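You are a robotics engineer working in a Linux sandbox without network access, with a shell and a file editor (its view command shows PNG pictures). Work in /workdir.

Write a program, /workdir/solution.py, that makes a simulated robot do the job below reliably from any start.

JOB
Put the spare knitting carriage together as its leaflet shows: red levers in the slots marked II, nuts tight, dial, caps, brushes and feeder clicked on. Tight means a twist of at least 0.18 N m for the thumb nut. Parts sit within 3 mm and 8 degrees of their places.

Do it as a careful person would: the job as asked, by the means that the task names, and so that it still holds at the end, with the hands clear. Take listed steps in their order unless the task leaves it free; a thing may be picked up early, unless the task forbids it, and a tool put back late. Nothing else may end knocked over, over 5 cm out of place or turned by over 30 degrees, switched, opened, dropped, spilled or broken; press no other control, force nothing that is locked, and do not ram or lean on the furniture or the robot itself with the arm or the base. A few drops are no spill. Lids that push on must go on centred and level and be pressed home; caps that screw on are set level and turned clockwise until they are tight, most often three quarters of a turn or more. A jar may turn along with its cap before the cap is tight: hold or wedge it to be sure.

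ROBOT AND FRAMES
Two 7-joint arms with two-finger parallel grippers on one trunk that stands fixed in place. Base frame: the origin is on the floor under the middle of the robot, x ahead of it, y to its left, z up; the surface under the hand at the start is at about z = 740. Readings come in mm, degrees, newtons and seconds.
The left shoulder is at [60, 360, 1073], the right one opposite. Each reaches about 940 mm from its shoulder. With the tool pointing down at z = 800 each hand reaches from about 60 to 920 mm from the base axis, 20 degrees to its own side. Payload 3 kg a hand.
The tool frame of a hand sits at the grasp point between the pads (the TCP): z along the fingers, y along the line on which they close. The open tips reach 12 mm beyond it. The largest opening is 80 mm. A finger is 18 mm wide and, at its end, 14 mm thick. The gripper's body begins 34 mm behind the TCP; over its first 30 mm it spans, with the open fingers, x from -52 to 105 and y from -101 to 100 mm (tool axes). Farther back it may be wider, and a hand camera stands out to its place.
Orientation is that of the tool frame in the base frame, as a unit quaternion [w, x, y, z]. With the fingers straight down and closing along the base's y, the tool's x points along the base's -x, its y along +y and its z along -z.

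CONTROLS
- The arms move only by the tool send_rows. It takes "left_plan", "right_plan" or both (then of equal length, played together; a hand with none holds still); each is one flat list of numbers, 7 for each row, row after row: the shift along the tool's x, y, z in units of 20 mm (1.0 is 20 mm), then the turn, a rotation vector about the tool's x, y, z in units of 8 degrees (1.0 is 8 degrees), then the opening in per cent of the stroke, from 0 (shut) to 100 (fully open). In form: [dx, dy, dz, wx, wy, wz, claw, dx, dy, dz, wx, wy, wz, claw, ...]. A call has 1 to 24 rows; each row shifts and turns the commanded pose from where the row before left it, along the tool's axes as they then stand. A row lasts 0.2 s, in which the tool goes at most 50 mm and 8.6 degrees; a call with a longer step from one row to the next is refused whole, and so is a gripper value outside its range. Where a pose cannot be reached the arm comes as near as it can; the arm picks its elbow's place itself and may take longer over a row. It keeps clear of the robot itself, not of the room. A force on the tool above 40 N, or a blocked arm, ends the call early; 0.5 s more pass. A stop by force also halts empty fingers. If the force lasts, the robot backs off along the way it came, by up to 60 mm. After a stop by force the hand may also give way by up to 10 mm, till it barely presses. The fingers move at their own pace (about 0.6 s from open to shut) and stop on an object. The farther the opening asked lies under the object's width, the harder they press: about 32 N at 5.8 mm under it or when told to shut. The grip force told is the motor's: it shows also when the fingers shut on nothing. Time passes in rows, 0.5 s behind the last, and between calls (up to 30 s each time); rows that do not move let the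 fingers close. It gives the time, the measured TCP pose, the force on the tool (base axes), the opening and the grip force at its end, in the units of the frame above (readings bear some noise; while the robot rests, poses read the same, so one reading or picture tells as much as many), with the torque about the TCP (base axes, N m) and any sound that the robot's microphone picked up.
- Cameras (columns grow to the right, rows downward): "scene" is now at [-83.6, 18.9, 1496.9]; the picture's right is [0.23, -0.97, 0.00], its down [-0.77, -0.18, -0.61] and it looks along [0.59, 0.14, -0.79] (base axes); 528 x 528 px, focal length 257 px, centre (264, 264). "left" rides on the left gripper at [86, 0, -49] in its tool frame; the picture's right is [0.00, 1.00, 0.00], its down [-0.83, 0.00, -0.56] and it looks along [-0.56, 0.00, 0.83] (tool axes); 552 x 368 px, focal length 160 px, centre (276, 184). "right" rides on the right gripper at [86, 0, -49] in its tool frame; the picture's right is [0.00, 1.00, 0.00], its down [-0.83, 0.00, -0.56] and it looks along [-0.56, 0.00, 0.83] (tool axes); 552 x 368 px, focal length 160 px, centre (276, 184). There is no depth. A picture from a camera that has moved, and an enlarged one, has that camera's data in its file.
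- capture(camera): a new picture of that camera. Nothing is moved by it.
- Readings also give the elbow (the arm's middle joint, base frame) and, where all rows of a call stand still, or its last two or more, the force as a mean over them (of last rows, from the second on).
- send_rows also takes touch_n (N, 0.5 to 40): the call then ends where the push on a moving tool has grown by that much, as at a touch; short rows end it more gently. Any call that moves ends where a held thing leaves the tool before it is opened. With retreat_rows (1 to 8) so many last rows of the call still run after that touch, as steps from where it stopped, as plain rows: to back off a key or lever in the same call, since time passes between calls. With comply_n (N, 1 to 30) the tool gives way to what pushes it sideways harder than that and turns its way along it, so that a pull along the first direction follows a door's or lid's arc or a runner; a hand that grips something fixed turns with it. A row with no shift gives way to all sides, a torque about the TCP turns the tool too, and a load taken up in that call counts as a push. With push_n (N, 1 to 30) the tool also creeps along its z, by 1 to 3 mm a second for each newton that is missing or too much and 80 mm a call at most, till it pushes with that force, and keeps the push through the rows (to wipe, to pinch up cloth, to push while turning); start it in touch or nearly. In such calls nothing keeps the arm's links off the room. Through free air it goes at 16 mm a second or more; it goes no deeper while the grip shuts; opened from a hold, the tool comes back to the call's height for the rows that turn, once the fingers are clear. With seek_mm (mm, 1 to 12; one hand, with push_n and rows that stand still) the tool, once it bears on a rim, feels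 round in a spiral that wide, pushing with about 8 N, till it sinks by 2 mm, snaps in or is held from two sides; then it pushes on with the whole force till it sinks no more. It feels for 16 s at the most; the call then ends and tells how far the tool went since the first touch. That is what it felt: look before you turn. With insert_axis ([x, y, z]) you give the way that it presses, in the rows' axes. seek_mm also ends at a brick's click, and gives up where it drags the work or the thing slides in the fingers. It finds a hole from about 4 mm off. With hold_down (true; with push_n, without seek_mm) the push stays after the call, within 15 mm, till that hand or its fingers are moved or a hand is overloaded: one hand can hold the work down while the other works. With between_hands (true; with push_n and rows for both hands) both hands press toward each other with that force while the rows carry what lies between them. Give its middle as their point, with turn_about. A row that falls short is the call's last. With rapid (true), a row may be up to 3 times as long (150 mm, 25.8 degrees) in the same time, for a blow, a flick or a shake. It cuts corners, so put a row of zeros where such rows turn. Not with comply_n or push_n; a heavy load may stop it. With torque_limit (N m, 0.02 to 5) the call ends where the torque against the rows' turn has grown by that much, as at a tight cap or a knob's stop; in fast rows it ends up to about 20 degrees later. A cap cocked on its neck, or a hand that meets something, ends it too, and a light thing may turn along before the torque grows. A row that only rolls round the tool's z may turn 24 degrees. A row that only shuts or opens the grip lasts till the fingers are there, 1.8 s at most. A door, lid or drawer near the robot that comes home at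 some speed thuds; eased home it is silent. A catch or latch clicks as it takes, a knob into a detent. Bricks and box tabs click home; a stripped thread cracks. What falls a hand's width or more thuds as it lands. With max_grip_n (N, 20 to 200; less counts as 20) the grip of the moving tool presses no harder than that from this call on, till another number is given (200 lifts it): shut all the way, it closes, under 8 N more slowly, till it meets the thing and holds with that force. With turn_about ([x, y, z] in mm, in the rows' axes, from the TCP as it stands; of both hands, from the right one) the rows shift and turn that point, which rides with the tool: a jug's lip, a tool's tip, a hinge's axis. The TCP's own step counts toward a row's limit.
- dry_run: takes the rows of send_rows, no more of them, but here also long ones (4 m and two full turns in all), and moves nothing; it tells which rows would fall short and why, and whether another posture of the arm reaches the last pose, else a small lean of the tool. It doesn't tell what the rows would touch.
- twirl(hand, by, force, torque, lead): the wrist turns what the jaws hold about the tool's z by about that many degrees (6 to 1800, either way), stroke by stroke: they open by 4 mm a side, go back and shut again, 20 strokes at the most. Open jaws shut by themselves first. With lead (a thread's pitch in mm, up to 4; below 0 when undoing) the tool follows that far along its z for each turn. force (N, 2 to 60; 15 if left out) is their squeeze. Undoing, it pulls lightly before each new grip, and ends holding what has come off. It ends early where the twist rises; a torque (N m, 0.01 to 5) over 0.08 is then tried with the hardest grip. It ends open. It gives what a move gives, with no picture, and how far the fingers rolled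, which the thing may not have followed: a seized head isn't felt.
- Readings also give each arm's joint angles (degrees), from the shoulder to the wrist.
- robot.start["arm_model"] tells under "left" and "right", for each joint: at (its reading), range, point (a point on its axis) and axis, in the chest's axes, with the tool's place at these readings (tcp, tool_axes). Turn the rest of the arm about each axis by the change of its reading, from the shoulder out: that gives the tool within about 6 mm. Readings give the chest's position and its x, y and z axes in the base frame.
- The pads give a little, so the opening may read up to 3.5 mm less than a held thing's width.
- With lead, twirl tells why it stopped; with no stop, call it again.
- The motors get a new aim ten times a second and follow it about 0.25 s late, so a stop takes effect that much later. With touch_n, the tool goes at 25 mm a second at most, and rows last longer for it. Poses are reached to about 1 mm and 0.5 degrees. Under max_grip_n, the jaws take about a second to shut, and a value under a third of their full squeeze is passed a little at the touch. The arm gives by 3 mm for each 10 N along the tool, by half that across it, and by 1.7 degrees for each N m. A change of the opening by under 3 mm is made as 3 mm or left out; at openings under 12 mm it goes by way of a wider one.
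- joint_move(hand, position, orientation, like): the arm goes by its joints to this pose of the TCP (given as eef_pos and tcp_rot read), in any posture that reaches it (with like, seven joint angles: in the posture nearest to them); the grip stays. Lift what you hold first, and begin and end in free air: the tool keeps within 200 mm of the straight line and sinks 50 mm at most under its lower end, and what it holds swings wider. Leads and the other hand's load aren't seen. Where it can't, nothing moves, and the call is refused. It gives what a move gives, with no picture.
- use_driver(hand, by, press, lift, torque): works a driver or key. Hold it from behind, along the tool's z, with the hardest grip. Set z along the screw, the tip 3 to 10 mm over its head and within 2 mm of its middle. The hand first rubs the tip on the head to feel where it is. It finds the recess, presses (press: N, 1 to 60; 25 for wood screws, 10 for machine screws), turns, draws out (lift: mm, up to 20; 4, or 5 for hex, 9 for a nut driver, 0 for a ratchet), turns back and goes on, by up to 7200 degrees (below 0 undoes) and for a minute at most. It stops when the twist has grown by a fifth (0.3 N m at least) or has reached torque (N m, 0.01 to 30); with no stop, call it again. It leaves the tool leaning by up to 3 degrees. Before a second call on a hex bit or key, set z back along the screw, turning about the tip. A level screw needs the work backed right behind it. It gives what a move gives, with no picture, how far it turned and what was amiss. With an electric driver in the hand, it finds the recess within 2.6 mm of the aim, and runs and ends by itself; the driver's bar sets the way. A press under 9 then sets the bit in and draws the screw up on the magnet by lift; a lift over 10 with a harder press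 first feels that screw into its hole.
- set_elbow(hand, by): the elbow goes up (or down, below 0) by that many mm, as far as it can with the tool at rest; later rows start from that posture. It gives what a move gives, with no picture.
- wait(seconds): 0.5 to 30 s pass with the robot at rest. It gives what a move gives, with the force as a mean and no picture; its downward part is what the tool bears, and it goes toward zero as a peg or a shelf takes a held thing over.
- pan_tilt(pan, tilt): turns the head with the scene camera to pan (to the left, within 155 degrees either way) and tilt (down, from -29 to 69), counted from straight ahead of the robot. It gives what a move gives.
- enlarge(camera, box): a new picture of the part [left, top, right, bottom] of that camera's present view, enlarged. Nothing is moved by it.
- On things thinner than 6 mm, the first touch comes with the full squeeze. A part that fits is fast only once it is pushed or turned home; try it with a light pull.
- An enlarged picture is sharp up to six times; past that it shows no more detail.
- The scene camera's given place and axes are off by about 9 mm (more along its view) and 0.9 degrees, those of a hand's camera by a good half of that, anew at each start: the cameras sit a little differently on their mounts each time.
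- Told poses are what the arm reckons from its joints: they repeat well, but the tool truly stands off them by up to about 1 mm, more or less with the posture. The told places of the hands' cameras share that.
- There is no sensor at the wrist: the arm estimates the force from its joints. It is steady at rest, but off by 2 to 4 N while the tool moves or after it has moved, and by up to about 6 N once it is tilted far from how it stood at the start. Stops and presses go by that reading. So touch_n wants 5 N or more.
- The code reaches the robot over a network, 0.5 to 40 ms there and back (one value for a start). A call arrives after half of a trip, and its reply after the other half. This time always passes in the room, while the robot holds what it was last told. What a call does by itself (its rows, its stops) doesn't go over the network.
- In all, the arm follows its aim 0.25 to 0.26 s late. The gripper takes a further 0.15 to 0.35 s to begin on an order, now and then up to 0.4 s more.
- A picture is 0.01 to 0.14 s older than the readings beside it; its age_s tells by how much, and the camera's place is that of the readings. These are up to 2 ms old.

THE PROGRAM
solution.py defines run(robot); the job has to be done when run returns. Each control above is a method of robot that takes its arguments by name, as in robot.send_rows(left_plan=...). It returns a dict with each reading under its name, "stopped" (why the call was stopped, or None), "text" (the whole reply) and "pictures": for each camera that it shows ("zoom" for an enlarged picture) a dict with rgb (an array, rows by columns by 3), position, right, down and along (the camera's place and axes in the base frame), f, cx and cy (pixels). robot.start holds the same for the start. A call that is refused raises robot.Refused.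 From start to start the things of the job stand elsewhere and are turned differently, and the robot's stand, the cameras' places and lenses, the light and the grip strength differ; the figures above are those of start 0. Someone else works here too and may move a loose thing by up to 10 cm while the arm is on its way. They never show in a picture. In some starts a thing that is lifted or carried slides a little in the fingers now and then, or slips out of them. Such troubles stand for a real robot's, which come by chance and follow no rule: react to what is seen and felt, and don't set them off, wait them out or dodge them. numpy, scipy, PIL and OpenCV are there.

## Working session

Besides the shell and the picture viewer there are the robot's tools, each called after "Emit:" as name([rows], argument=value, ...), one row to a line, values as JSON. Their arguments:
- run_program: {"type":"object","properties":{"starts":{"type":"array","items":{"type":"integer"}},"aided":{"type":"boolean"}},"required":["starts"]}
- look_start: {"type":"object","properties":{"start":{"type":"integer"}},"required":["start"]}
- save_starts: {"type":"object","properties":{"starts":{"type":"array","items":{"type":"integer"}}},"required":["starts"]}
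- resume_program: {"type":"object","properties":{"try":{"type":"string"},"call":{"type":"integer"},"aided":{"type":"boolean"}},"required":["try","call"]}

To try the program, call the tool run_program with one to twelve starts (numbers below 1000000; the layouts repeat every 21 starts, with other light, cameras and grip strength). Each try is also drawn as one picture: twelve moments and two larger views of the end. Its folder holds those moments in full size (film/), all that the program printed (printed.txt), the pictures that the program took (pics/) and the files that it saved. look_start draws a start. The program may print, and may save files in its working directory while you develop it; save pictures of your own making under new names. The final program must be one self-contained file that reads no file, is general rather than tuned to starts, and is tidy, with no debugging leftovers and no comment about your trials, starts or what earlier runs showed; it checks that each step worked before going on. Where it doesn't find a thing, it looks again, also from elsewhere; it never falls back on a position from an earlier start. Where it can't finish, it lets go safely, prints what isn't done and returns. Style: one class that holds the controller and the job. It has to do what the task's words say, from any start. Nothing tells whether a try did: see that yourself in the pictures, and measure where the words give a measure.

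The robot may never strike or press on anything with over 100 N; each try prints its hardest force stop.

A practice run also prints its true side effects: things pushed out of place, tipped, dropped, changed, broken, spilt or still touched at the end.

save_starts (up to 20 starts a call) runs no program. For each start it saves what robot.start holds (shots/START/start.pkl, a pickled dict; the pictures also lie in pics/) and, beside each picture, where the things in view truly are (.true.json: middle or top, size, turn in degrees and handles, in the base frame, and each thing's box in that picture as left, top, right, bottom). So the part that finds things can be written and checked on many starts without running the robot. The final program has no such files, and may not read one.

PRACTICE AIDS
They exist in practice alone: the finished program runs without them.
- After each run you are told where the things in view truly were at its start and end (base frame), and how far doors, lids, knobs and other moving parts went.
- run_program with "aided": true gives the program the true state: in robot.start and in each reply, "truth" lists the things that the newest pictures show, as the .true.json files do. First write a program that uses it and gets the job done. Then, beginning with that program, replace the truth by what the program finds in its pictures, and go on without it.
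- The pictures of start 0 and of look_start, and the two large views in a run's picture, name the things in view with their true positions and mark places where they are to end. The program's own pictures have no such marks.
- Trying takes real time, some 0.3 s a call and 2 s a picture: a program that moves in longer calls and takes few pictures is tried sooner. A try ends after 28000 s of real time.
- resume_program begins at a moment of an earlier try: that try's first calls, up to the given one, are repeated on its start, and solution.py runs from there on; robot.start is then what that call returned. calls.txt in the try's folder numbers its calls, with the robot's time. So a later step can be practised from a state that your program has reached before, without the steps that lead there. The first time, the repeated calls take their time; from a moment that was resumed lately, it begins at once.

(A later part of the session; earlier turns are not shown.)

```bash
cd /workdir; sed -n 300,519p src/d_job.py
```

```text
            if score > 0.55:
                T = self.refine([view], BASE, T, (4, 4, 5, 0.05, 0.05, 2), (4, 2.5, 1.5))[0]
                self.base = flat(*T[:2, 3], level, yaw_of(T))
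                return views
        raise Trouble('the carriage base was not found')

    def find_leaflet(self, views):
        """Places the leaflet, which stands behind the base."""
        shifts, found = grid_within(100, 3), []
        for yaw in range(-10, 11):
            T = self.base @ flat(170, 0, -BASE_HEIGHT, yaw)
            scores = sum(score_shifts(view, self.camera(view), LEAFLET_FOOT, T, shifts, 8, colour_mask(view, 'pale'))
                         for view in views)
            found.append((scores.max(), pose(shifts[scores.argmax()]) @ T))
        T = max(found, key=lambda f: f[0])[1]
        self.leaflet = self.refine(views, LEAFLET_FOOT, T, (4, 4, 0.1, 0.02, 0.02, 1), (5, 3, 2))[0]

    def views_of_base(self, hand):
        """Yields pictures of the base from several sides, each with the base's pose in the camera's frame."""
        self.use(hand)
        grids, corners = self.surroundings(), apply(self.base, ring(rect(-94, 84, -126, 126), 0))
        facing, side = middle_yaw(hand, self.base[:3, 3]) - WRIST_MIDDLE[hand], np.sign(WRIST_MIDDLE[hand])
        places = np.concatenate([grid_within(36, 2) + (0, 0, z) for z in range(-28, 29, 7)]) + self.base[:3, 3]
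        for yaw, pitch in ((-60, 10), (0, -15), (0, 15), (70, 0), (130, 15), (30, 0), (-30, -10), (100, 25)):
            attitude = hand_pose((0, 0, 0), facing + side * yaw, pitch)
            eye = attitude @ self.told_mount[hand]
            T = pose(self.base[:3, 3] - 210 * unit(eye[:3, 2] + (0, 0, -0.7)) - eye[:3, 3]) @ attitude
            T[:2, 3] -= max(0, 25 - spare_reach(hand, T)) * 1.1 * unit((T[:3, 3] - shoulder(hand))[:2])
            if self.fits(hand, T, 80, grids, 15) == np.inf or T[2, 3] < self.table + 110:
                continue
            with contextlib.suppress(Unreachable):
                self.travel(hand, T)
                view = self.photograph(hand, corners, 10)
                for _, T in search_shape(view, self.camera(view), BASE, None, places, 2,
                                         [flat(0, 0, 0, yaw_of(self.base) + turn) for turn in (-1.5, 0, 1.5)]):
                    T, share = self.refine([view], BASE, T, (4, 4, 6, 1, 1, 1.5), (3, 3, 2, 1.2, 0.8), 500)
                    note('base view', hand, share, (T - self.base)[:3, 3])  #DEV
                    if share > 0.6:
                        yield view, inv(self.camera(view)) @ T

    def calibrate(self, hand):
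        """Learns how a hand's camera sits on its mount, from views of the base; the left hand also places the base."""
        sightings = list(itertools.islice(self.views_of_base(hand), 5))
        if len(sightings) < 2:
            raise Trouble(f'the {hand} camera did not get a good view of the base')
        views, poses = zip(*sightings)
        level = flat(*self.base[:2, 3], self.table + BASE_HEIGHT, yaw_of(self.base))

        def poses_of(x):
            return [inv(view['told'] @ pose(x[:3], x[3:6])) @ nudged(level, x[6:]) for view in views]

        placed = (15, 15, 0.5, 0.05, 0.05, 2) if hand == 'left' else (0.8, 0.8, 0.5, 0.05, 0.05, 0.2)
        x, _ = fit_edges(views, BASE, poses_of, (6, 6, 9, 1, 1, 1, *placed), (1, 1, 0.8, 0.6), 500, poses)
        self.mount[hand] = pose(x[:3], x[3:6])
        if hand == 'left':
            self.base = nudged(level, x[6:])
            self.table = self.base[2, 3] - BASE_HEIGHT
        return views

    def slot_marked_two(self, views):
        """Which slot is marked II: the one with more red at its outer end."""
        def red(slot):
            x, y = np.meshgrid(slot + np.arange(-6, 6.1, 0.4), np.r_[-122:-114, 115:123])
            points, total = apply(self.base, np.stack([x, y, 0 * x], -1)), 0
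            for view in views:
                log = np.log(pixels_at(view['rgb'], project(view, apply(inv(self.camera(view)), points))) + 8)
                tint = log[..., 0] - log[..., 1]
                total += (tint - tint.min(1, keepdims=True)).mean()
            note('red', slot, total / len(views))  #DEV
            return total

        return max(SLOTS, key=red)

    def on_the_table(self, view, places):
        """Those of the places that are this kit's, and that neither the leaflet nor the base hides from the camera."""
        bulk = moved(LEAFLET, self.leaflet)['solids'] + moved(BOARD, self.base)['solids']
        return places[~hidden(places + (0, 0, 15), self.camera(view)[:3, 3], bulk, 1)
                      & (places[:, 0] < self.base[0, 3] + WALL) & (places[:, 1] < self.base[1, 3] + OTHER_KIT)]

    def candidates(self, view, name, most, fallen=False):
        """Where an overview seems to show such a part, as (score, thing) and best first."""
        part, found = KINDS[name], []
        step = 3 if part['size'] < 100 else 5
        places = self.on_the_table(view, grid_within(560, step) + (620, view['told'][1, 3], self.table))
        for _, T in search_shape(view, self.camera(view), part['shape'], part['colour'], places, step,
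                                 attitudes(name, fallen), most):
            lean = 3.0 if name == 'sinker plate' else 0.1
            T = self.refine([view], part['shape'], T, (4, 4, 0.5 + lean, lean, lean, 8), (step + 1, 2, 1.2), 120)[0]
            sunk = max(0, self.table - apply(T, part['cloud'])[:, 2].min())
            found.append((self.score([view], name, T)[0], dict(kind=name, pose=lifted(T, sunk))))
        return sorted(found, key=lambda f: -f[0])

    def take_stock(self, views):
        """Lists the loose parts that the overviews show."""
        wanted = collections.Counter(step['kind'] for step in self.steps)
        found = [f for view in views for name in wanted for f in self.candidates(view, name, wanted[name] + 1)]
        for score, thing in sorted(found, key=lambda f: -f[0]):
            if wanted[thing['kind']] and score > 0.35 and not any(overlap(thing, other) for other in self.loose):
                wanted[thing['kind']] -= 1
                self.loose.append(thing)
        for name in wanted.elements():
            with contextlib.suppress(Trouble):
                self.find(name)

    def survey(self):
        views = self.find_base()
        self.find_leaflet(views)
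        self.steps = leaflet_steps(self.slot_marked_two(self.calibrate('left')))
        self.calibrate('right')
        self.find_leaflet(views)
        self.take_stock(views)

    # ------------------------------------------------------------ looking for a part that is astray

    def look_over(self, point, turn):
        """Takes the nearer hand to where its camera has a point on the table in view, and gives that hand."""
        hand = min(HANDS, key=lambda hand: np.linalg.norm(point - shoulder(hand)))
        facing = middle_yaw(hand, point) - WRIST_MIDDLE[hand] + turn
        T, grids = hand_pose((*point[:2], self.table + 180), facing) @ pose((5, 0, 0)), self.surroundings()
        for _ in range(40):
            if spare_reach(hand, T) > 15 and self.fits(hand, T, 80, grids, 15) < 8:
                break
            T[:2, 3] += (10 if spare_reach(hand, T) > 400 else -10) * unit((T[:3, 3] - shoulder(hand))[:2])
        self.use(hand)
        self.claw[hand] = 80
        self.travel(hand, T)
        return hand

    def leads(self, hand, thing):
        """A few places round the one known last where a wide picture may show the thing."""
        name, part, centre = thing['kind'], KINDS[thing['kind']], middle_of(thing)
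        view = self.photograph(hand, ring(circle(135 + part['size'] / 2, *centre[:2], 12), self.table))
        ground = cv2.morphologyEx(self.heights([t for t in without(self.fitted, thing) if t['kind'] == 'cover'])[0],
                                  cv2.MORPH_OPEN, np.ones((21, 21)))
        places = grid_within(135, 4) + centre
        places[:, 2] = self.height_at(ground, places)
        places = self.on_the_table(view, places[places[:, 2] < self.table + 65])
        found = [dict(kind=name, pose=T, views=[]) for _, T in search_shape(
            view, self.camera(view), part['shape'], part['colour'], places, 4, attitudes(name, True), 8)]
        known = [other for other in without(self.loose + self.fitted, thing) if KINDS[other['kind']]['size'] < 100]
        return [lead for lead in found if all(np.linalg.norm((middle_of(lead) - middle_of(other))[:2]) > 9
                                              for other in known if other['kind'] == name or other.get('step'))][:4]

    def work_out(self, lead, thorough):
        """Finds how the part lies at a lead's place, from the close pictures of it, and notes how well that fits."""
        name, views, part = lead['kind'], lead['views'], KINDS[lead['kind']]
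        line = np.arange(-2, 3)
        poses = [pose(middle_of(lead) - apply(T, part['middle'])) @ T for T in attitudes(name, True, thorough)]
        starts, lead['score'] = [], 0
        for _, T in self.best_of(views, name, poses, lattice(*[4 * line] * 2, 5 * line * (len(views) > 1)), 5):
            first_upright = tilt_of(T) < 1 and all(tilt_of(other) > 1 for other in starts)
            if first_upright or len(starts) < 1 + 3 * thorough and all(angle_between(T, other) > 30 for other in starts):
                starts.append(T)
        for T in starts + [lead['pose']]:
            for angle, step in ((16, 3), (16, 3), (8, 2), (8, 2), (4, 1)):
                turns = angle * min(1, 70 / part['size']) * np.concatenate([np.zeros((1, 3)), np.eye(3), -np.eye(3)])
                poses = [turned_about(apply(T, part['middle']), turn) @ T for turn in turns]
                T = self.best_of(views, name, poses, lattice(*[step * line] * 3), step)[0][1]
            T, share = self.refine(views, part['shape'], T, (3, 3, 3, 8, 8, 8), (2.5, 1.5, 1, 0.7))
            sunk = max(0, self.table - 1.5 - apply(T, part['cloud'])[:, 2].min())
            score = (share + self.score(views, name, T)[0]) / 2 + 0.06 * (tilt_of(T) < 45) - 0.05 * sunk
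            if thorough:  #DEV
                note('  start', score, 'share', share, 'tilt', tilt_of(T), apply(T, part['middle']))  #DEV
            if score > lead['score']:
                lead['score'], lead['pose'] = score, T

    def locate(self, thing, turns):
        """Looks from several sides for a thing near where it was, however it lies. True if it was found."""
        leads = None
        for turn in turns:
            with contextlib.suppress(Unreachable):
                hand = self.look_over(middle_of(leads[0] if leads else thing), turn)
                leads = leads or self.leads(hand, thing)
                for lead in leads:
                    lead['views'].append(self.photograph(hand, cloud_of(lead), 18))
                    self.work_out(lead, False)
                leads.sort(key=lambda lead: -lead['score'])
                note('leads', thing['kind'], [(lead['score'], tilt_of(lead['pose']), *middle_of(lead)) for lead in leads])  #DEV
                leads = [lead for lead in leads[:2] if lead['score'] > leads[0]['score'] - 0.15]
        for lead in leads or ():
            if lead['score'] < 0.8 or tilt_of(lead['pose']) > 6:
                self.work_out(lead, True)
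        best = max(leads or (), key=lambda lead: lead['score'], default=None)
        if not best or best['score'] < 0.52 or len(best['views']) < 2:
            return False
        T, part = best['pose'], KINDS[thing['kind']]
        if part['reversible']:
            T = min(T, T @ turned_about(part['middle'], (180, 0, 0)),
                    key=lambda T: tilt_of(T) + 0.3 * angle_between(T, thing['pose']))
        thing['pose'] = T
        gap = cloud_of(thing)[:, 2].min() - self.table
        if gap < 2:
            thing['pose'] = flat(*T[:2, 3], self.table, yaw_of(T)) if tilt_of(T) < 4 else lifted(T, -gap)
        self.refine(best['views'], KINDS[thing['kind']]['shape'], thing['pose'], [0.01] * 6, (0.7,))  #DEV
        note('LOCATED', thing['kind'], best['score'], 'tilt', tilt_of(T), 'yaw', yaw_of(T), middle_of(thing))  #DEV
        self.loose = [other for other in self.loose
                      if other is thing or np.linalg.norm(middle_of(other) - middle_of(thing)) > 6]
        return True

    def search(self, thing):
        """Finds a loose thing that is not where it was, or else strikes it from the list."""
        if self.locate(thing, (0, 80, -80)) or self.locate(thing, (-110, -35, 45)):
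            x, y, _ = apply(inv(self.base), middle_of(thing))
            thing.update({'astray': False, 'located': True, 'in the way': abs(x) < 110 and abs(y) < 145})
        else:
            note('LOST', thing['kind'], middle_of(thing))  #DEV
            self.loose = without(self.loose, thing)

    def find(self, name):
        """Looks over the whole table, from one place after another, for a part that is not on the list."""
        for hand, viewpoint in (pair for viewpoints in OVERVIEWS[::-1] for pair in zip(HANDS, viewpoints)):
            self.use(hand)
            self.travel(hand, hand_pose(viewpoint, 0, -7))
            new = [thing for score, thing in self.candidates(self.overview(hand), name, 6, True) if score > 0.4
                   and not any(overlap(thing, other) for other in self.loose + self.fitted)]
            for thing in new[:2]:
                if self.locate(thing, (0, 80, -80)):
                    self.loose.append(thing)
                    return
        raise Trouble(f'a {name} was not found')
```

```bash
cd /workdir; cat src/c_things.py
```

```text
# ---------------------------------------------------------------- the kit (each part: origin on its underside)

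def trapezoid(x0, half0, x1, half1, y=0.0):
    return np.array([[x0, y - half0], [x1, y - half1], [x1, y + half1], [x0, y + half0]], float)


def turned_part(radius, z0, z1, chamfer, x=0.0, y=0.0, **style):
    return lathe([(radius, z0), (radius, z1 - chamfer), (radius - chamfer, z1)], x, y, creases=False, **style)


def base_shape():
    """The carriage's base plate: origin at the foot of the centre post, x to the rear, y to the left."""
    def pocket(inner, wall):
        return rim(inner, wall, 0, 3.9, 1.1, 1.3, creases=False, polarity=1)

    shapes = [mark(rect(-36, 84, -125.7, 125.7), 0), mark(rect(-94, -36, -60, 60), -1), turned_part(4, 0, 41, 1),
              pocket(trapezoid(40.4, 10.3, 67.7, 29.2), 2.95)]
    for side in (1, -1):
        ends = sorted((65.4 * side, 110.6 * side))
        shapes += [pocket(trapezoid(-20.55, 19.9, 8.65, 9.45, 36 * side), 2.95), pocket(rect(-15.1, -2.9, *ends), 2),
                   pocket(rect(-0.1, 12.1, *ends), 2), pocket(rect(52.4, 67.6, *ends), 2.9),
                   turned_part(4, 0, 41, 1, 36, 68 * side), turned_part(3, 0, 14.5, 1, -71, 43 * side)]
    return join(*shapes)


def lever_shape(width):
    half = width / 2
    return join(block(rect(-half, half, -22, 22), 0, 5.6, 0.6), block(rect(-half, half, 9, 21), 5.6, 32, 1.2))


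def cover_shape():
    return join(prism(rect(-36, 84, -90, 90), 20.5, 23.3), prism(rect(-36, -33, -90, 90), 0, 20.5),
                prism(rect(81, 84, -90, 90), 0, 20.5), block(rect(30, 44, -24, 24), 23.3, 38, 2),
                rim(rect(59.4, 78.6, -9.6, 9.6), 2.5, 23.3, 27), mark(trapezoid(-34, 3.9, -27.3, 0.1), 23.3),
                *[mark(circle(4.7, x, y), 23.3) for x, y in ((0, 0), (36, 68), (36, -68))])


def handle_shape():
    shapes = [moved(lathe([(8.8, -31), (8.8, 31)], sides=24, creases=False), pose((0, 0, 43.6), (-90, 0, 0)))]
    for side in (1, -1):
        shapes += [prism(rect(-12, 12, *sorted((34 * side, 80 * side))), 0, 7.3), mark(circle(4.8, 0, 68 * side), 7.3),
                   lathe([(5.2, 7.3), (5.2, 32)], 0, 42 * side, creases=False)]
    return join(*shapes)


def sinker_shape():
    half = np.array([[6, 60], [-15.3, 101.2], [-32, 98.8], [-40.8, 88]])
    plain = dict(creases=False)
    plate = join(prism(np.concatenate([half, half[::-1] * [1, -1]]), 0, 2, **plain),
                 prism(rect(6, 15, -60, 60), 0, 2, **plain))
    return join(without_edges(plate, lambda a, b: (a[0] == 6) & (b[0] == 6)),
                prism(rect(13, 15, -60, 60), 2, 14, **plain), *[mark(circle(3.7, 0, y), 2) for y in (43, -43)],
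                turned_part(4, 2, 11, 1.2, -26, 0), *[turned_part(3, 2, 11, 1.2, -24, y) for y in (81, -81)])


def grip(x, y, yaw, width, face, tips=None, skew=0):
    """A way to hold a part: where, the hand's yaw, the width between the pads and the heights that they may touch.

    Tips is the fingertips' height for fitting the part; without it the grip only serves for fetching, for which
    the hand may also be askew by so many degrees. Without either, it only serves for a part that has fallen over.
    """
    return [dict(at=(x, y), yaw=yaw + turn, width=width, face=face, tips=tips, skew=skew) for turn in (0, 180)]


def round_grip(width, face, tips):
    return grip(0, 0, 0, width, face, tips)[:1] + grip(0, 0, ROUND / 2, width, face)[:1]


def points_on(shape, gap=5.0):
    """Points along all of a shape's edges."""
    points = np.concatenate([np.linspace(a, b, int(np.linalg.norm(b - a) / gap) + 2) for a, b in zip(shape['a'], shape['b'])])
    return points[np.unique(np.round(points / 2), axis=0, return_index=True)[1]]


def kind(shape, colour, grips, spin=360, reversible=False):
    """A kind of part. It looks the same when turned by spin degrees, and also upside down if it is reversible.

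    Sag is how far it may sink in the fingers.
    """
    size = np.ptp(shape['a'], axis=0).max()
    return dict(shape=shape, colour=colour, grips=grips, spin=spin, reversible=reversible, size=size, sag=12 + size / 15,
                middle=(shape['a'].min(0) + shape['a'].max(0)) / 2, cloud=points_on(shape))


ROUND = 15
KINDS = {
    'stitch cam': kind(block(trapezoid(-14, 19, 14, 9), 0, 15, 0.65), 'orange',
                       grip(0, 0, 90, 28, (2, 15), 6, 24) + grip(-11, 0, 0, 37.5, (2, 15), None, 8), reversible=True),
    'raising cam': kind(block(trapezoid(-13, 28, 13, 10), 0, 15, 0.5), 'yellow',
                        grip(0, 0, 90, 26, (2, 15), 6, 24) + grip(-11, 0, 0, 55, (2, 15), None, 8), reversible=True),
    'hold lever': kind(lever_shape(11), 'red',
                       grip(0, 15, 0, 12, (12, 31), 17, 40) + grip(0, 15, 90, 11, (12, 31), 17, 40)),
    'slip lever': kind(lever_shape(14), 'teal',
                       grip(0, 15, 0, 12, (12, 31), 17, 40) + grip(0, 15, 90, 14, (12, 31), 17, 40)),
    'cover': kind(cover_shape(), 'pale', grip(37, 0, 0, 48, (25.5, 38), 25.5) + grip(37, 0, 90, 14, (28.5, 38), 28.5)),
    'tripper': kind(join(block(rect(-9, 9, -9, 9), 0, 18, 0.6),
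                         prism(trapezoid(9, 4.8, 25, 1.5), 9.1, 14.9, creases=False)), 'blue',
                    grip(0, 0, 0, 18, (2, 18), 6, 32) + grip(8, 0, 90, 34, (3, 13), None, 8)),
    'ring': kind(join(turned_part(26, 0, 8, 0.9), mark(circle(4.5), 8)), 'teal', round_grip(52, (1.5, 8), 2.2), ROUND),
    'dial': kind(turned_part(22, 0, 17, 1.3), 'pale', round_grip(44, (2, 17), 5), ROUND),
    'handle': kind(handle_shape(), 'pale', grip(0, 0, 90, 17.6, (31, 52), 34.6, 24)[:1]
                   + grip(0, 21, 90, 17.6, (31, 52), None, 24) + grip(0, 66, 90, 24, (1.5, 7), None, 16)
                   + grip(0, 42, 0, 10.4, (10, 30), None, None) + grip(0, 57, 0, 46, (0.5, 7), None, None), 180),
    'cap': kind(turned_part(9, 0, 16, 1.35, polarity=1), 'black', round_grip(18, (2, 16), 4), ROUND),
    'sinker plate': kind(sinker_shape(), 'pale', grip(-26, 0, 0, 8, (3.2, 11), 3.2) + grip(-26, 0, 45, 8, (3.2, 11))
                         + grip(-26, 0, -45, 8, (3.2, 11))),
    'nut': kind(join(lathe([(8.05, 0), (8.05, 6.85)], creases=False), turned_part(13, 6.85, 20, 1),
                     mark(circle(3.3), 20)), 'pale', round_grip(26, (4, 20), 11), ROUND),
    'feeder': kind(join(turned_part(10, 0, 18, 1.15), lathe([(4.46, 18), (8.1, 27)]), mark(circle(2.8), 27)),
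                   'green', round_grip(20, (2, 18), 5), ROUND),
    'brush': kind(join(lathe([(16.75, 0.6), (16.75, 3.7)], creases=False), turned_part(8, 3.7, 18.7, 1.5)), 'pale',
                  round_grip(16, (6, 18), 6), ROUND),
}
BASE = base_shape()
BASE_HEIGHT = 22.0
LEAFLET = moved(prism(rect(0, 296, -214, 214), -1, 0, creases=False), pose(turn=(0, -62, 0)))
LEAFLET_FOOT = without_edges(moved(prism(rect(0, 140, -214, 214), -1, 0, creases=False), pose(turn=(0, -62, 0))),
                             lambda a, b: (a[2] > 50) & (b[2] > 50))
# What the hands keep clear of: the base on its board, the wall behind it, and the leaflet with its box.
WALL = 353
BOARD = prism(rect(-106, 96, -138, 138), -BASE_HEIGHT, -1)
BASE_BULK = join(BASE, BOARD, prism(rect(-22, 70, -114, 114), 0, 4), prism(rect(-48, 97, -139, 139), -BASE_HEIGHT, 0),
                 prism(rect(0, 28, -168, 168), -BASE_HEIGHT, -12), prism(rect(WALL, 600, -1100, 1100), 0, 900))
LEAFLET_BULK = join(*[prism(rect(x, 230, -216, 216), 0, (x + 3) * np.tan(np.radians(62))) for x in range(-2, 140, 3)])
# Left of the base stand the sinker plate's wooden rest and, beyond this many mm, another kit.
REST_ZONE, REST_HEIGHT = ring(rect(-240, -90, 70, 420), 0), 12
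OTHER_KIT = 520


@functools.cache
def resting(name):
    """The poses in which a part can lie on a level surface with its middle over the origin, upright first."""
    part = KINDS[name]
    faces = ConvexHull(part['shape']['a'] - part['middle']).equations
    feet = -faces[:, 3:] * faces[:, :3]
    stable = faces[((feet @ faces[:, :3].T + faces[:, 3]).max(1) < 0.03) & (-faces[:, 3] < 2 * part['middle'][2])]
    downs, poses = [], []
    for *down, depth in [(0, 0, -1, -part['middle'][2]), *sorted(stable.tolist(), key=lambda face: -face[3])]:
        if all(np.dot(down, other) < 0.9 for other in downs):
            downs += [apply(flat(0, 0, 0, yaw), down) for yaw in range(0, 360, part['spin'])]
            turn = unit(np.cross(down, (0, 0, -1)) + (1e-6, 0, 0)) * np.degrees(np.arccos(np.clip(-down[2], -1, 1)))
            poses.append(pose((0, 0, -depth), turn) @ pose(-part['middle']))
    return poses


@functools.cache
def attitudes(name, fallen=False, leaning=False):
    """Poses to try for a part over the origin: upright at any yaw, also fallen over, also leaning on something."""
    part, poses = KINDS[name], []
    gap, lean = (15, 28) if part['size'] < 100 else (6, 12)
    leans = [(0, 0)] + list(circle(lean, sides=6)) * leaning
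    for T, (x, y) in itertools.product(resting(name)[:None if fallen else 1], leans):
        T = turned_about(apply(T, part['middle']), (x, y, 0)) @ T
        span = part['spin'] if abs(T[2, 2]) > 0.999 else 360
        if part['spin'] != ROUND or all(abs(tilt_of(T) - tilt_of(other)) > 10 for other in poses):
            poses += [flat(0, 0, 0, yaw) @ T for yaw in range(0, span, gap)]
    return poses


def middle_of(thing):
    return apply(thing['pose'], KINDS[thing['kind']]['middle'])


def cloud_of(thing):
    return apply(thing['pose'], KINDS[thing['kind']]['cloud'])


def solids_of(things):
    return [solid for thing in things for solid in moved(KINDS[thing['kind']]['shape'], thing['pose'])['solids']]


def footprint(thing):
    return cv2.convexHull(cloud_of(thing)[:, :2].astype(np.float32))


def misplacement(name, T, goal):
    """How far a part at T is from its goal, as a share of the 3 mm and 8 degrees that are allowed."""
    spin = KINDS[name]['spin']
    turn = min(angle_between(T @ flat(0, 0, 0, yaw), goal) for yaw in range(0, 360, 2 if spin == ROUND else spin))
    return max(distance(T, goal) / 3, turn / 8)


def overlap(one, other):
    """Whether two things, as they were seen, would take up the same place."""
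    return cv2.intersectConvexConvex(footprint(one), footprint(other))[0] > 60


def leaflet_steps(slot):
    """The leaflet's steps, given the x of the slots marked II.

    Each has a part and its place on the base or on an earlier part, the height above that place at which the part
    first meets its guides, and the pin that it goes over, if one shows. A nut's place is the top of its thread.
    """
    def step(name, on, x, y, z, yaw, entry, how='lay', pin=None):
        return dict(kind=name, on=on, place=flat(x, y, z, yaw), entry=entry, how=how, pin=pin)

    def pin_top(radius, top, chamfer):
        return without_edges(turned_part(radius, top - 8, top, chamfer), lambda a, b: a[2] + b[2] < 2 * top - 15)

    post, stud = pin_top(4, 9, 1), pin_top(3, 6.5, 1)
    return [step('stitch cam', 'base', -6, 36, 0, 0, 4), step('stitch cam', 'base', -6, -36, 0, 0, 4),
            step('raising cam', 'base', 54, 0, 0, 180, 4),
            step('hold lever', 'base', slot, 88, 0, 0, 4), step('hold lever', 'base', slot, -88, 0, 180, 4),
            step('slip lever', 'base', 60, 88, 0, 0, 4), step('slip lever', 'base', 60, -88, 0, 180, 4),
            step('cover', 'base', 0, 0, 0, 0, 21),
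            step('tripper', 'cover', 69, 0, 24, 0, 4), step('ring', 'base', 0, 0, 24, 0, 18),
            step('dial', 'base', 0, 0, 32, 0, 10, 'click'),
            step('handle', 'base', 36, 0, 24, 0, 18),
            *[step('cap', 'base', 36, y, 32, 0, 10, 'click', post) for y in (68, -68)],
            step('sinker plate', 'base', -71, 0, 0, 0, 15),
            *[step('nut', 'base', -71, y, 8, 0, 7, 'screw', stud) for y in (-43, 43)],
            step('feeder', 'sinker plate', -26, 0, 2, 0, 10, 'click', turned_part(4, 0, 9, 1.2)),
            *[step('brush', 'sinker plate', -24, y, 2, 0, 10, 'click', turned_part(3, 0, 9, 1.2)) for y in (81, -81)]]


SLOTS = (-9, 6)     # x of the two slots for a hold lever
THREAD = 6.0        # how far a nut runs down its stud, a mm to the turn
NUT_TIPS = 15.5     # how high over the base the fingertips stay on a nut, to clear the sinker plate's flange
NUT_CLEAR, NUT_LIGHT = 33.0, 21.0       # openings at which the fingers pass round a nut, and hold it lightly
TIGHT = 0.22        # N m; 0.18 are asked for, and the reading is noisy


# ---------------------------------------------------------------- the robot's hands

HANDS = ('left', 'right')
DOWN = np.diag([-1.0, 1.0, -1.0, 1.0])
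WRIST_MIDDLE = {'left': -45, 'right': 45}
WRIST = np.array([(x, y, z) for x, z in circle(56, -88, -207, 12) for y in range(-100, 101, 20)])


def hand_pose(position, yaw, pitch=0.0):
    """Fingers down; at yaw 0 they close along y and the camera is on the near side. Pitch raises the camera."""
    return pose(position, (0, 0, yaw)) @ pose(turn=(0, pitch, 0)) @ DOWN


def hand_pieces(opening):
    """The gripper in its tool frame, as stacks of (outline, z); the camera's own housing comes last."""
    pieces = []
    for side in (1, -1):
        def section(half_x, inner, outer, z):
            return rect(-half_x, half_x, *sorted((side * (opening / 2 + inner), side * (opening / 2 + outer)))), z
        pieces += [[section(9, 0, 15, -6.5), section(9, 0, 15, 12)],
                   [section(10.5, 7, 26, -22), section(9, 9, 16, -6.5)],
                   [section(11, 7, 26, -35), section(10.5, 7, 26, -22)]]
    return pieces + [[(rect(-24, 24, -101, 101), -55), (rect(-15, 15, -101, 101), -34.5)],
                     [(rect(-31, 31, -101, 101), -115), (rect(-24, 24, -101, 101), -55)],
                     [(rect(-54, -24, -17, 17), -88), (rect(-54, -24, -17, 17), -48)],
                     [(rect(-36, 36, -101, 101), -158), (rect(-33, 33, -101, 101), -115)],
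                     [(circle(56, sides=12), -280), (circle(54, sides=12), -102)],
                     [(rect(24, 112, -17, 17), -115), (rect(72, 112, -17, 17), -48)]]


@functools.cache
def hand_shape(opening):
    """What of the gripper can hide things from its camera."""
    return join(*[loft([ring(*level) for level in piece]) for piece in hand_pieces(opening)[:7]])


@functools.cache
def hand_cloud(opening):
    """Points all over the gripper, closest on the fingers."""
    points = []
    for (top, z0), (bottom, z1) in hand_pieces(opening):
        gap = 3.0 if z1 > -30 else 7.0 if z1 > -100 else 20.0
        low = ring(bottom, z1)
        outlines = [ring(top, z0) * t + low * (1 - t) for t in np.linspace(0, 1, int((z1 - z0) / gap) + 2)]
        outlines += [low.mean(0) * t + low * (1 - t) for t in np.linspace(0, 1, int(np.ptp(bottom, 0).min() / gap) + 2)]
        for outline in outlines:
            for a, b in zip(outline, np.roll(outline, -1, 0)):
                points.append(np.linspace(a, b, int(np.linalg.norm(b - a) / gap) + 1, endpoint=False))
    return np.concatenate(points)


def shoulder(hand):
    return np.array([60.0, 360.0 if hand == 'left' else -360.0, 1073.0])


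def arm_posture(hand, T):
    """With the arm in one plane and its tool at T: the mm it could still stretch, and its wrist's bend and roll."""
    x, y, z = T[:3, :3].T @ (T[:3, 3] - shoulder(hand))
    out, down = np.hypot(x, y) - 88, z - 207
    span = np.hypot(out, down)
    forearm = np.arctan2(down, out) + np.arccos(min((span ** 2 + 392.8 ** 2 - 326.6 ** 2) / (2 * 392.8 * span), 1))
    return 719.4 - span, 77.9 - np.degrees(forearm), wrap(np.degrees(np.arctan2(-y, -x)) - WRIST_MIDDLE[hand])


def spare_reach(hand, T):
    return arm_posture(hand, T)[0]


def wrist_cloud(hand, T):
    """Points (tool frame) on the arm's wrist, which stands off the tool's axis toward the shoulder."""
    x, y = unit((T[:3, :3].T @ (T[:3, 3] - shoulder(hand)))[:2])
    return WRIST @ np.array([[x, y, 0], [-y, x, 0], [0, 0, 1]])


def wrist_roll(hand, T):
    """The hand's roll, counted from the middle of the wrist's range, and its lean as a level rotation vector."""
    x, y, z, w = Rotation.from_matrix((T @ DOWN)[:3, :3]).as_quat()
    yaw = np.degrees(2 * np.arctan2(z, w))
    roll = arm_posture(hand, T)[2]
    return roll + wrap(yaw - middle_yaw(hand, T[:3, 3]) - roll), turn_of(T @ DOWN @ flat(0, 0, 0, -yaw))


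def middle_yaw(hand, position):
    way = position - shoulder(hand)
    return np.degrees(np.arctan2(way[1], way[0])) + WRIST_MIDDLE[hand]


def rolls(angle, opening):
    """Rows that bring the fingers to an opening and then roll the tool by an angle."""
    count, rest = int(np.ceil(abs(angle) / 23.5)), [[0, 0, 0, 0, 0, 0, opening / 0.8]]
    return rest + [[0, 0, 0, 0, 0, angle / count / 8, opening / 0.8] for _ in range(count)] + rest


def slid(held, change):
    """A held part's pose in the tool's frame, shifted and turned about the middle of the pads."""
    return pose(change[:3]) @ turned_about((0, 0, 5), change[3:]) @ held


RELEASE = 8.0       # by how much the fingers open to let a fitted part go
# The hand's pitch as it takes a fallen part and as it sets it down.
TURNINGS = ([pair[::order] for pair in ((-28, 48), (-22, 44), (-12, 48), (-28, 30)) for order in (1, -1)]
            + [(0, 48), (15, -28), (0, -28), (0, 0)])
PUSH = 22.0         # how far the fingertips push a part that they cannot take


def hold_at(name, way, pitch, roll, skew, fetching):
    """A grip with the hand at these angles, or None if the pads would miss the part.

    Hold is the tool's pose in the part's frame, and drift is how the closing fingers move the part.
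    """
    T = flat(0, 0, 0, way['yaw'] + skew) @ pose(turn=(roll, 0, 0)) @ hand_pose((0, 0, 0), 0, pitch)
    opening = way['width'] + 14 + 0.25 * abs(skew) + 0.4 * abs(roll)
    tips = apply(T, ring(rect(-9, 9, -way['width'] / 2, way['width'] / 2), 12))[:, 2]
    outer = apply(T, ring(rect(-9, 9, -opening / 2 - 15, opening / 2 + 15), 12))[:, 2]
    z = max((way['face'][0] if fetching else way['tips']) - tips.min(), 1.5 - outer.min())
    if opening > 80 or roll and z + max(tips[:2].min(), tips[2:].min()) > way['face'][1] - 6:
        return None
    pad, spin = apply(T, (0, 0, 3 if abs(pitch) < 20 else 6)), KINDS[name]['spin']
    cost = ((0.3 if fetching else 0.9) * abs(pitch) + (0.4 if name == 'handle' else 1.2) * abs(roll) + 0.4 * abs(skew)
            + (6 + 0.2 * way['at'][1]) * (way['tips'] is None and spin != ROUND))
    return dict(hold=pose((*(way['at'] - pad[:2]), z)) @ T, drift=turned_about((*way['at'], 0), (0, 0, skew)),
                angles=(pitch, roll, skew),  #DEV
                width=way['width'], opening=opening, cost=cost, rest=np.eye(4), spin=spin)


def tight_holds(plain, high):
    """Variants of a hold for tight places: narrow, higher up, or beside the part so that a finger draws it in."""
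    hold, opening, cost = plain['hold'], plain['opening'], plain['cost']
    for up in (0, high):
        for ahead in (0, 5, -5) if tilt_of(hold @ DOWN) < 20 else (0,):
            yield dict(plain, hold=lifted(hold, up) @ pose((ahead, 0, 0)), opening=opening - 7,
                       angles=plain['angles'] + (up, ahead),  #DEV
                       cost=cost + 10 + abs(ahead))
    for aside, up in itertools.product((12, -12, 24, -24), (0, high / 2)):
        if opening + 2 * abs(aside) - 4 <= 80:
            yield dict(plain, hold=lifted(hold, up) @ pose((0, aside, 0)), opening=opening + 2 * abs(aside) - 4,
                       angles=plain['angles'] + (up, 0, aside),  #DEV
                       drift=pose(aside * hold[:3, 1]) @ plain['drift'], cost=cost + 10 + 0.6 * abs(aside) + up)


@functools.cache
def holds(name, fetching):
    """The ways to have the hand on an upright part, cheapest first.

    A part that is only fetched may be held low, with the hand leaning far and not square to its faces.
    """
    out, most_roll = [], 35 if name == 'handle' else 21
    for way in KINDS[name]['grips']:
        angles = []
        if fetching and way['skew'] is not None:
            angles = itertools.product((0, 15, -15, 28, -28, 37, 44, 50), range(-most_roll, most_roll + 1, 7),
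                                       range(-way['skew'], way['skew'] + 1, 8))
        elif way['tips'] is not None:
            angles = [(pitch, 0, 0) for pitch in ((0,) if name == 'nut' else (0, 8, -8, 16, -16))]
        for pitch, roll, skew in angles:
            plain = hold_at(name, way, pitch, roll, skew, fetching)
            if plain:
                out.append(plain)
                if fetching and not roll and KINDS[name]['size'] < 100:
                    out += tight_holds(plain, max(0, way['face'][1] - way['face'][0] - 5 - abs(pitch) / 10))
    return sorted(out, key=lambda way: way['cost'])


def passes(name, T, way):
    """Whether the open hand can come down into this hold on a part at T without meeting the part itself."""
    cloud = apply(way['hold'], hand_cloud(round(way['opening'])))
    return not hidden(cloud, 1e4 * T[2, :3], KINDS[name]['shape']['solids'], 0).any()


def deepest_bite(way, hand, poses, opening):
    """Where (grip's frame) a hand that is turned so gets most of the part between its pads, and how much that is.

    The fingertips have to clear the ground with the grip's frame at each of the poses.
    """
    low, high = way['face']
    places = lattice(np.arange(-15, 15.1), [0], np.arange(low - 10, high + 15))
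    tips = apply(hand, ring(rect(-9, 9, -opening / 2 - 15, opening / 2 + 15), 12)) + places[:, None]
    clear = np.min([apply(T, tips)[..., 2].min(1) for T in poses], 0) > 1.3
    if low > 5:     # the part may be wider below the face
        clear &= places[:, 2] + apply(hand, lattice([-9, 9], [0], [-6.5, 12]))[:, 2].min() > low - 2
    x, _, z = np.moveaxis((lattice([0], [0], np.arange(low, high)) - places[:, None]) @ hand[:3, :3], -1, 0)
    bite = np.clip(np.minimum(9 - abs(x), 9 - abs(z - 3)), 0, 4).sum(1) * clear
    return places[bite.argmax()], bite.max()


def turning_holds(name, T):
    """Yields ways to hold a part that has fallen over at T, and to set it down nearer upright: at its rest pose."""
    part = KINDS[name]
    lying = lifted(T, -apply(T, part['cloud'])[:, 2].min())
    grips, most_roll, downhill = part['grips'], 0.42, 0
    if part['spin'] == ROUND:
        grips, most_roll, downhill = grips[:1], 0.1, np.degrees(np.arctan2(T[2, 1], T[2, 0]))
    for way, spin, (take, put) in itertools.product(grips, range(0, 360, part['spin']), TURNINGS):
        frame = flat(0, 0, 0, downhill + spin) @ flat(*way['at'], 0, way['yaw'])
        up = (T @ frame)[2, :3]
        lean = np.degrees(np.arctan2(-up[0], up[2]))
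        on_head = abs(lean) > 150
        if abs(up[1]) > most_roll or not on_head and lean * (put - take) > 0:
            continue
        left = 0 if abs(put - take) > abs(lean) else wrap(lean + put - take)
        rest = pose(turn=(0, left, 0)) @ inv(frame)
        rest[2, 3] -= apply(rest, part['cloud'])[:, 2].min()
        hand = hand_pose((0, 0, 0), 0, take - lean)
        place, bite = deepest_bite(way, hand, (lying @ frame, rest @ frame), way['width'] + 14)
        for gap in (14, 8, 26) if bite > 8 else ():
            cost = 18 + 0.5 * abs(abs(left) - 90 * on_head) + 60 / bite + 50 / way['width'] + 0.5 * abs(gap - 14)
            yield dict(hold=frame @ pose(place) @ hand, width=way['width'], opening=min(way['width'] + gap, 80),
                       angles=(take, put, left, bite, gap),  #DEV
                       rest=rest, drift=np.eye(4), spin=360, cost=cost + 30 * abs(up[1]))
```

```bash
cd /workdir; for s in 26; do echo == $s; grep -E "MOVE|INJECT|TROUBLE|LOCATED|PUSH|LOST|bad grasp|put down|leads" runs/028_start$s/notes.txt | cut -c1-200 | head -90; done
```

```text
== 26
 45   64s MOVE 0 nut fetch left cost 17.35 [0 0 0] from [753.62 71.44 739.95] to [570.00 -55.00 739.95] tilts 0.00 0.00
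 58  117s INJECT nut at [-4.77 -160.35 52.08] pitch -19.92
 71  131s leads nut [[0.68 79.25 500.45 -69.76 750.66] [0.50 70.47 649.30 -3.80 753.55] [0.43 31.27 610.38 32.16 774.98] [0.41 26.27 685.62 -84.72 754.11]]
 74  143s leads nut [[0.79 88.86 501.54 -70.16 751.16]]
 78  152s leads nut [[0.79 90.38 501.75 -70.56 752.27]]
 78  152s LOCATED nut 0.80 tilt 90.37 yaw 117.82 [501.74 -70.57 753.01]
 78  152s MOVE 0 stitch cam fit right cost 9.44 [0 0 0] from [663.92 -206.86 739.95] to [632.71 186.86 761.96] tilts 0.00 0.02
 98  194s MOVE 1 stitch cam fit right cost 11.53 [0 0 0] from [724.22 -29.69 739.95] to [632.23 114.32 761.95] tilts 0.00 0.02
116  219s MOVE 2 raising cam fit left cost 13.66 [0 0 0] from [573.83 -183.87 739.95] to [692.50 150.43 761.94] tilts 0.00 0.02
138  255s MOVE 3 hold lever fit left cost 3.22 [0 0 0] from [482.70 -26.29 739.96] to [630.13 238.34 761.98] tilts 0.01 0.02
158  285s MOVE 4 hold lever fit right cost 8.03 [0 0 0] from [840.26 -152.35 739.96] to [629.29 62.71 761.93] tilts 0.01 0.02
172  310s INJECT hold lever at [25.93 -138.52 85.99] pitch -20.62
185  325s leads hold lever [[0.80 92.89 709.73 -8.83 749.68] [0.69 89.96 715.18 -13.31 740.63] [0.61 22.31 693.32 14.81 781.48] [0.30 152.45 687.72 -6.38 744.32]]
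191  344s leads hold lever [[0.84 89.23 712.17 -10.92 745.70] [0.84 89.05 712.17 -10.93 745.72]]
196  358s leads hold lever [[0.82 92.81 711.93 -10.90 745.38] [0.82 92.62 712.10 -10.88 745.37]]
196  358s LOCATED hold lever 0.82 tilt 92.87 yaw 105.75 [711.92 -10.89 746.09]
205  397s leads stitch cam [[1.05 0.75 631.99 114.80 770.07] [1.05 0.46 631.97 186.02 770.40] [1.05 0.52 631.94 186.02 770.49] [1.04 0.78 631.70 114.92 770.70]]
209  410s leads stitch cam [[1.03 5.23 632.68 114.79 768.89] [0.95 1.43 631.71 185.80 771.01]]
214  423s leads stitch cam [[1.01 3.39 632.32 186.20 770.39] [1.01 2.13 632.50 114.79 769.05]]
214  423s LOCATED stitch cam 1.01 tilt 3.39 yaw -0.11 [632.32 186.20 770.39]
214  423s TROUBLE misplaced stitch cam [0.01 71.01 0.96] 3.39
214  423s MOVE 3 stitch cam fetch left cost 32.96 [0 7 0] from [632.18 185.77 762.91] to [495.00 170.00 739.95] tilts 3.39 0.00
224  449s put down [-0.18 -0.70 1.48] [1.40 -1.50 0.40] 27.60 touch 
227  454s MOVE 3 stitch cam fit left cost 2.47 [0 0 0] from [495.00 170.00 739.95] to [632.54 114.69 761.95] tilts 0.00 0.02
243  481s INJECT stitch cam at [-17.28 -31.73 71.45] pitch 12.75
254  490s leads stitch cam [[1.05 11.34 611.42 146.40 771.51] [1.04 1.30 632.46 113.80 770.00] [1.04 1.92 632.24 113.90 770.63] [0.81 126.53 613.16 147.59 770.41]]
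258  503s leads stitch cam [[1.05 0.39 632.92 113.57 768.95] [1.04 11.12 611.35 146.38 771.56]]
263  516s leads stitch cam [[1.02 11.41 611.22 146.36 771.86] [1.01 2.04 632.84 113.64 769.11]]
263  516s LOCATED stitch cam 1.02 tilt 11.41 yaw -73.59 [611.22 146.36 771.86]
263  516s MOVE 3 stitch cam fetch right cost 28.87 [0 7 8] from [611.62 144.94 764.51] to [495.00 170.00 739.95] tilts 11.41 0.00
276  560s put down [1.46 0.08 0.23] [0.00 1.20 3.70] 26.90  
279  565s MOVE 3 stitch cam fit left cost 2.18 [0 0 0] from [495.00 170.00 739.95] to [632.54 114.69 761.95] tilts 0.00 0.02
308  602s TROUBLE fit a stitch cam - the stitch cam did not go into its place
311  608s put down [0.27 -0.15 -0.00] [-0.50 -1.70 0.10] 27.30 touch 
314  613s MOVE 3 stitch cam fit right cost 3.41 [0 0 0] from [445.00 20.00 739.95] to [632.71 115.11 761.95] tilts 0.00 0.02
343  650s TROUBLE fit a stitch cam - the stitch cam did not go into its place
346  657s put down [-0.14 0.70 -0.17] [-0.60 2.20 4.50] 27.30  
349  662s MOVE 3 stitch cam fit left cost 16.81 [8 0 0] from [445.00 20.00 739.95] to [632.43 114.55 761.95] tilts 0.00 0.02
358  677s bad grasp None [-0.32 0.05 0.40]
361  681s TROUBLE fit a stitch cam - the fingers did not close well on the stitch cam
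368  685s leads stitch cam [[1.06 0.13 501.02 49.85 747.18] [0.71 16.28 502.37 49.62 745.00] [0.68 164.02 502.30 49.64 745.32] [0.30 159.58 501.99 51.64 744.07]]
371  695s leads stitch cam [[1.05 0.56 500.49 49.90 747.87]]
375  704s leads stitch cam [[1.04 0.29 500.47 49.95 747.76]]
375  704s LOCATED stitch cam 1.04 tilt 0.29 yaw -64.99 [500.49 49.98 747.45]
375  704s MOVE 3 stitch cam fetch right cost 17.26 [0 0 0] from [500.49 49.98 739.95] to [445.00 20.00 739.95] tilts 0.00 0.00
388  731s put down [-0.06 0.08 -0.08] [-0.50 1.50 2.20] 27.30 touch 
391  736s MOVE 3 stitch cam fit left cost 18.65 [8 0 0] from [445.00 20.00 739.95] to [632.43 114.55 761.95] tilts 0.00 0.02
420  771s TROUBLE fit a stitch cam - the stitch cam did not go into its place
424  785s put down [-0.31 -0.09 -0.55] [-1.00 0.70 -0.40] 27.30 touch 
427  790s MOVE 3 stitch cam fit left cost 29.65 [16 0 0] from [445.00 20.00 739.95] to [632.78 114.21 761.95] tilts 0.00 0.02
457  861s TROUBLE fit a stitch cam - the stitch cam did not go into its place
460  868s put down [0.51 0.77 0.01] [-0.70 -0.40 3.40] 27.30  
463  872s MOVE 3 stitch cam fit left cost 30.51 [-16 0 0] from [445.00 20.00 739.95] to [633.02 114.86 761.95] tilts 0.00 0.02
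489  929s TROUBLE fit a stitch cam - the stitch cam did not go into its place
492  936s put down [0.07 -0.08 0.36] [1.00 -1.20 -0.40] 27.30 touch 
495  940s MOVE 3 stitch cam fit right cost 31.51 [-16 0 0] from [445.00 20.00 739.95] to [632.44 114.91 761.95] tilts 0.00 0.02
525 1009s TROUBLE fit a stitch cam - the stitch cam did not go into its place
528 1016s put down [0.49 0.55 -0.03] [0.10 1.60 8.00] 27.30  
531 1021s MOVE 3 stitch cam fit right cost 32.71 [16 0 0] from [445.00 20.00 739.95] to [632.17 114.44 761.95] tilts 0.00 0.02
557 1076s TROUBLE fit a stitch cam - the stitch cam did not go into its place
560 1084s put down [0.13 0.01 0.12] [-0.10 0.90 2.70] 27.30 touch 
563 1088s MOVE 3 stitch cam fit left cost 46.84 [16 0 0] from [445.00 20.00 739.95] to [632.45 114.55 761.95] tilts 0.00 0.02
594 1167s TROUBLE fit a stitch cam - the stitch cam did not go into its place
598 1180s put down [0.40 -0.00 0.23] [1.00 -0.20 0.20] 27.30 touch 
601 1184s MOVE 3 stitch cam fit left cost 59.27 [-8 0 0] from [445.00 20.00 739.95] to [632.84 114.25 761.95] tilts 0.00 0.02
628 1247s TROUBLE fit a stitch cam - the stitch cam did not go into its place
631 1255s put down [-0.50 -0.28 0.47] [-0.30 -2.10 0.80] 27.30  
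634 1259s MOVE 3 stitch cam fit right cost 60.89 [8 0 0] from [445.00 20.00 739.95] to [632.84 115.05 761.95] tilts 0.00 0.02
665 1329s TROUBLE fit a stitch cam - the stitch cam did not go into its place
668 1337s put down [0.05 0.22 -0.51] [1.00 0.40 2.60] 27.30  
671 1342s MOVE 3 stitch cam fit left cost 66.14 [16 0 0] from [445.00 20.00 739.95] to [632.44 114.63 761.95] tilts 0.00 0.02
701 1411s TROUBLE fit a stitch cam - the stitch cam did not go into its place
704 1419s put down [-0.26 -0.26 0.06] [1.20 -3.10 2.40] 27.30  
707 1423s MOVE 3 stitch cam fit right cost 68.14 [-16 0 0] from [445.00 20.00 739.95] to [632.97 115.10 761.95] tilts 0.00 0.02
736 1491s TROUBLE fit a stitch cam - the stitch cam did not go into its place
739 1498s put down [0.37 -0.49 0.18] [-1.40 2.10 2.20] 27.30 touch 
742 1503s MOVE 3 stitch cam fit left cost 68.60 [8 0 0] from [445.00 20.00 739.95] to [632.25 114.58 761.95] tilts 0.00 0.02
773 1580s TROUBLE fit a stitch cam - the stitch cam did not go into its place
777 1593s put down [-0.67 -0.05 0.27] [2.20 -3.00 0.90] 27.30  
780 1598s MOVE 3 stitch cam fit left cost 82.38 [-16 0 0] from [445.00 20.00 739.95] to [632.75 114.26 761.95] tilts 0.00 0.02
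807 1661s TROUBLE fit a stitch cam - the stitch cam did not go into its place
810 1669s put down [0.93 -0.08 0.42] [2.00 -0.20 2.80] 27.30  
813 1673s MOVE 3 stitch cam fit right cost 85.61 [16 0 0] from [445.00 20.00 739.95] to [632.78 114.87 761.95] tilts 0.00 0.02
844 1744s TROUBLE fit a stitch cam - the stitch cam did not go into its place
847 1752s put down [-0.29 -0.22 -0.08] [3.00 1.60 3.20] 27.30  
850 1757s MOVE 3 stitch cam fit left cost 96.00 [16 0 0] from [445.00 20.00 739.95] to [632.44 114.90 761.95] tilts 0.00 0.02
880 1828s TROUBLE fit a stitch cam - the stitch cam did not go into its place
883 1837s put down [-0.68 0.02 0.11] [1.30 0.50 -1.70] 27.30 touch 
```

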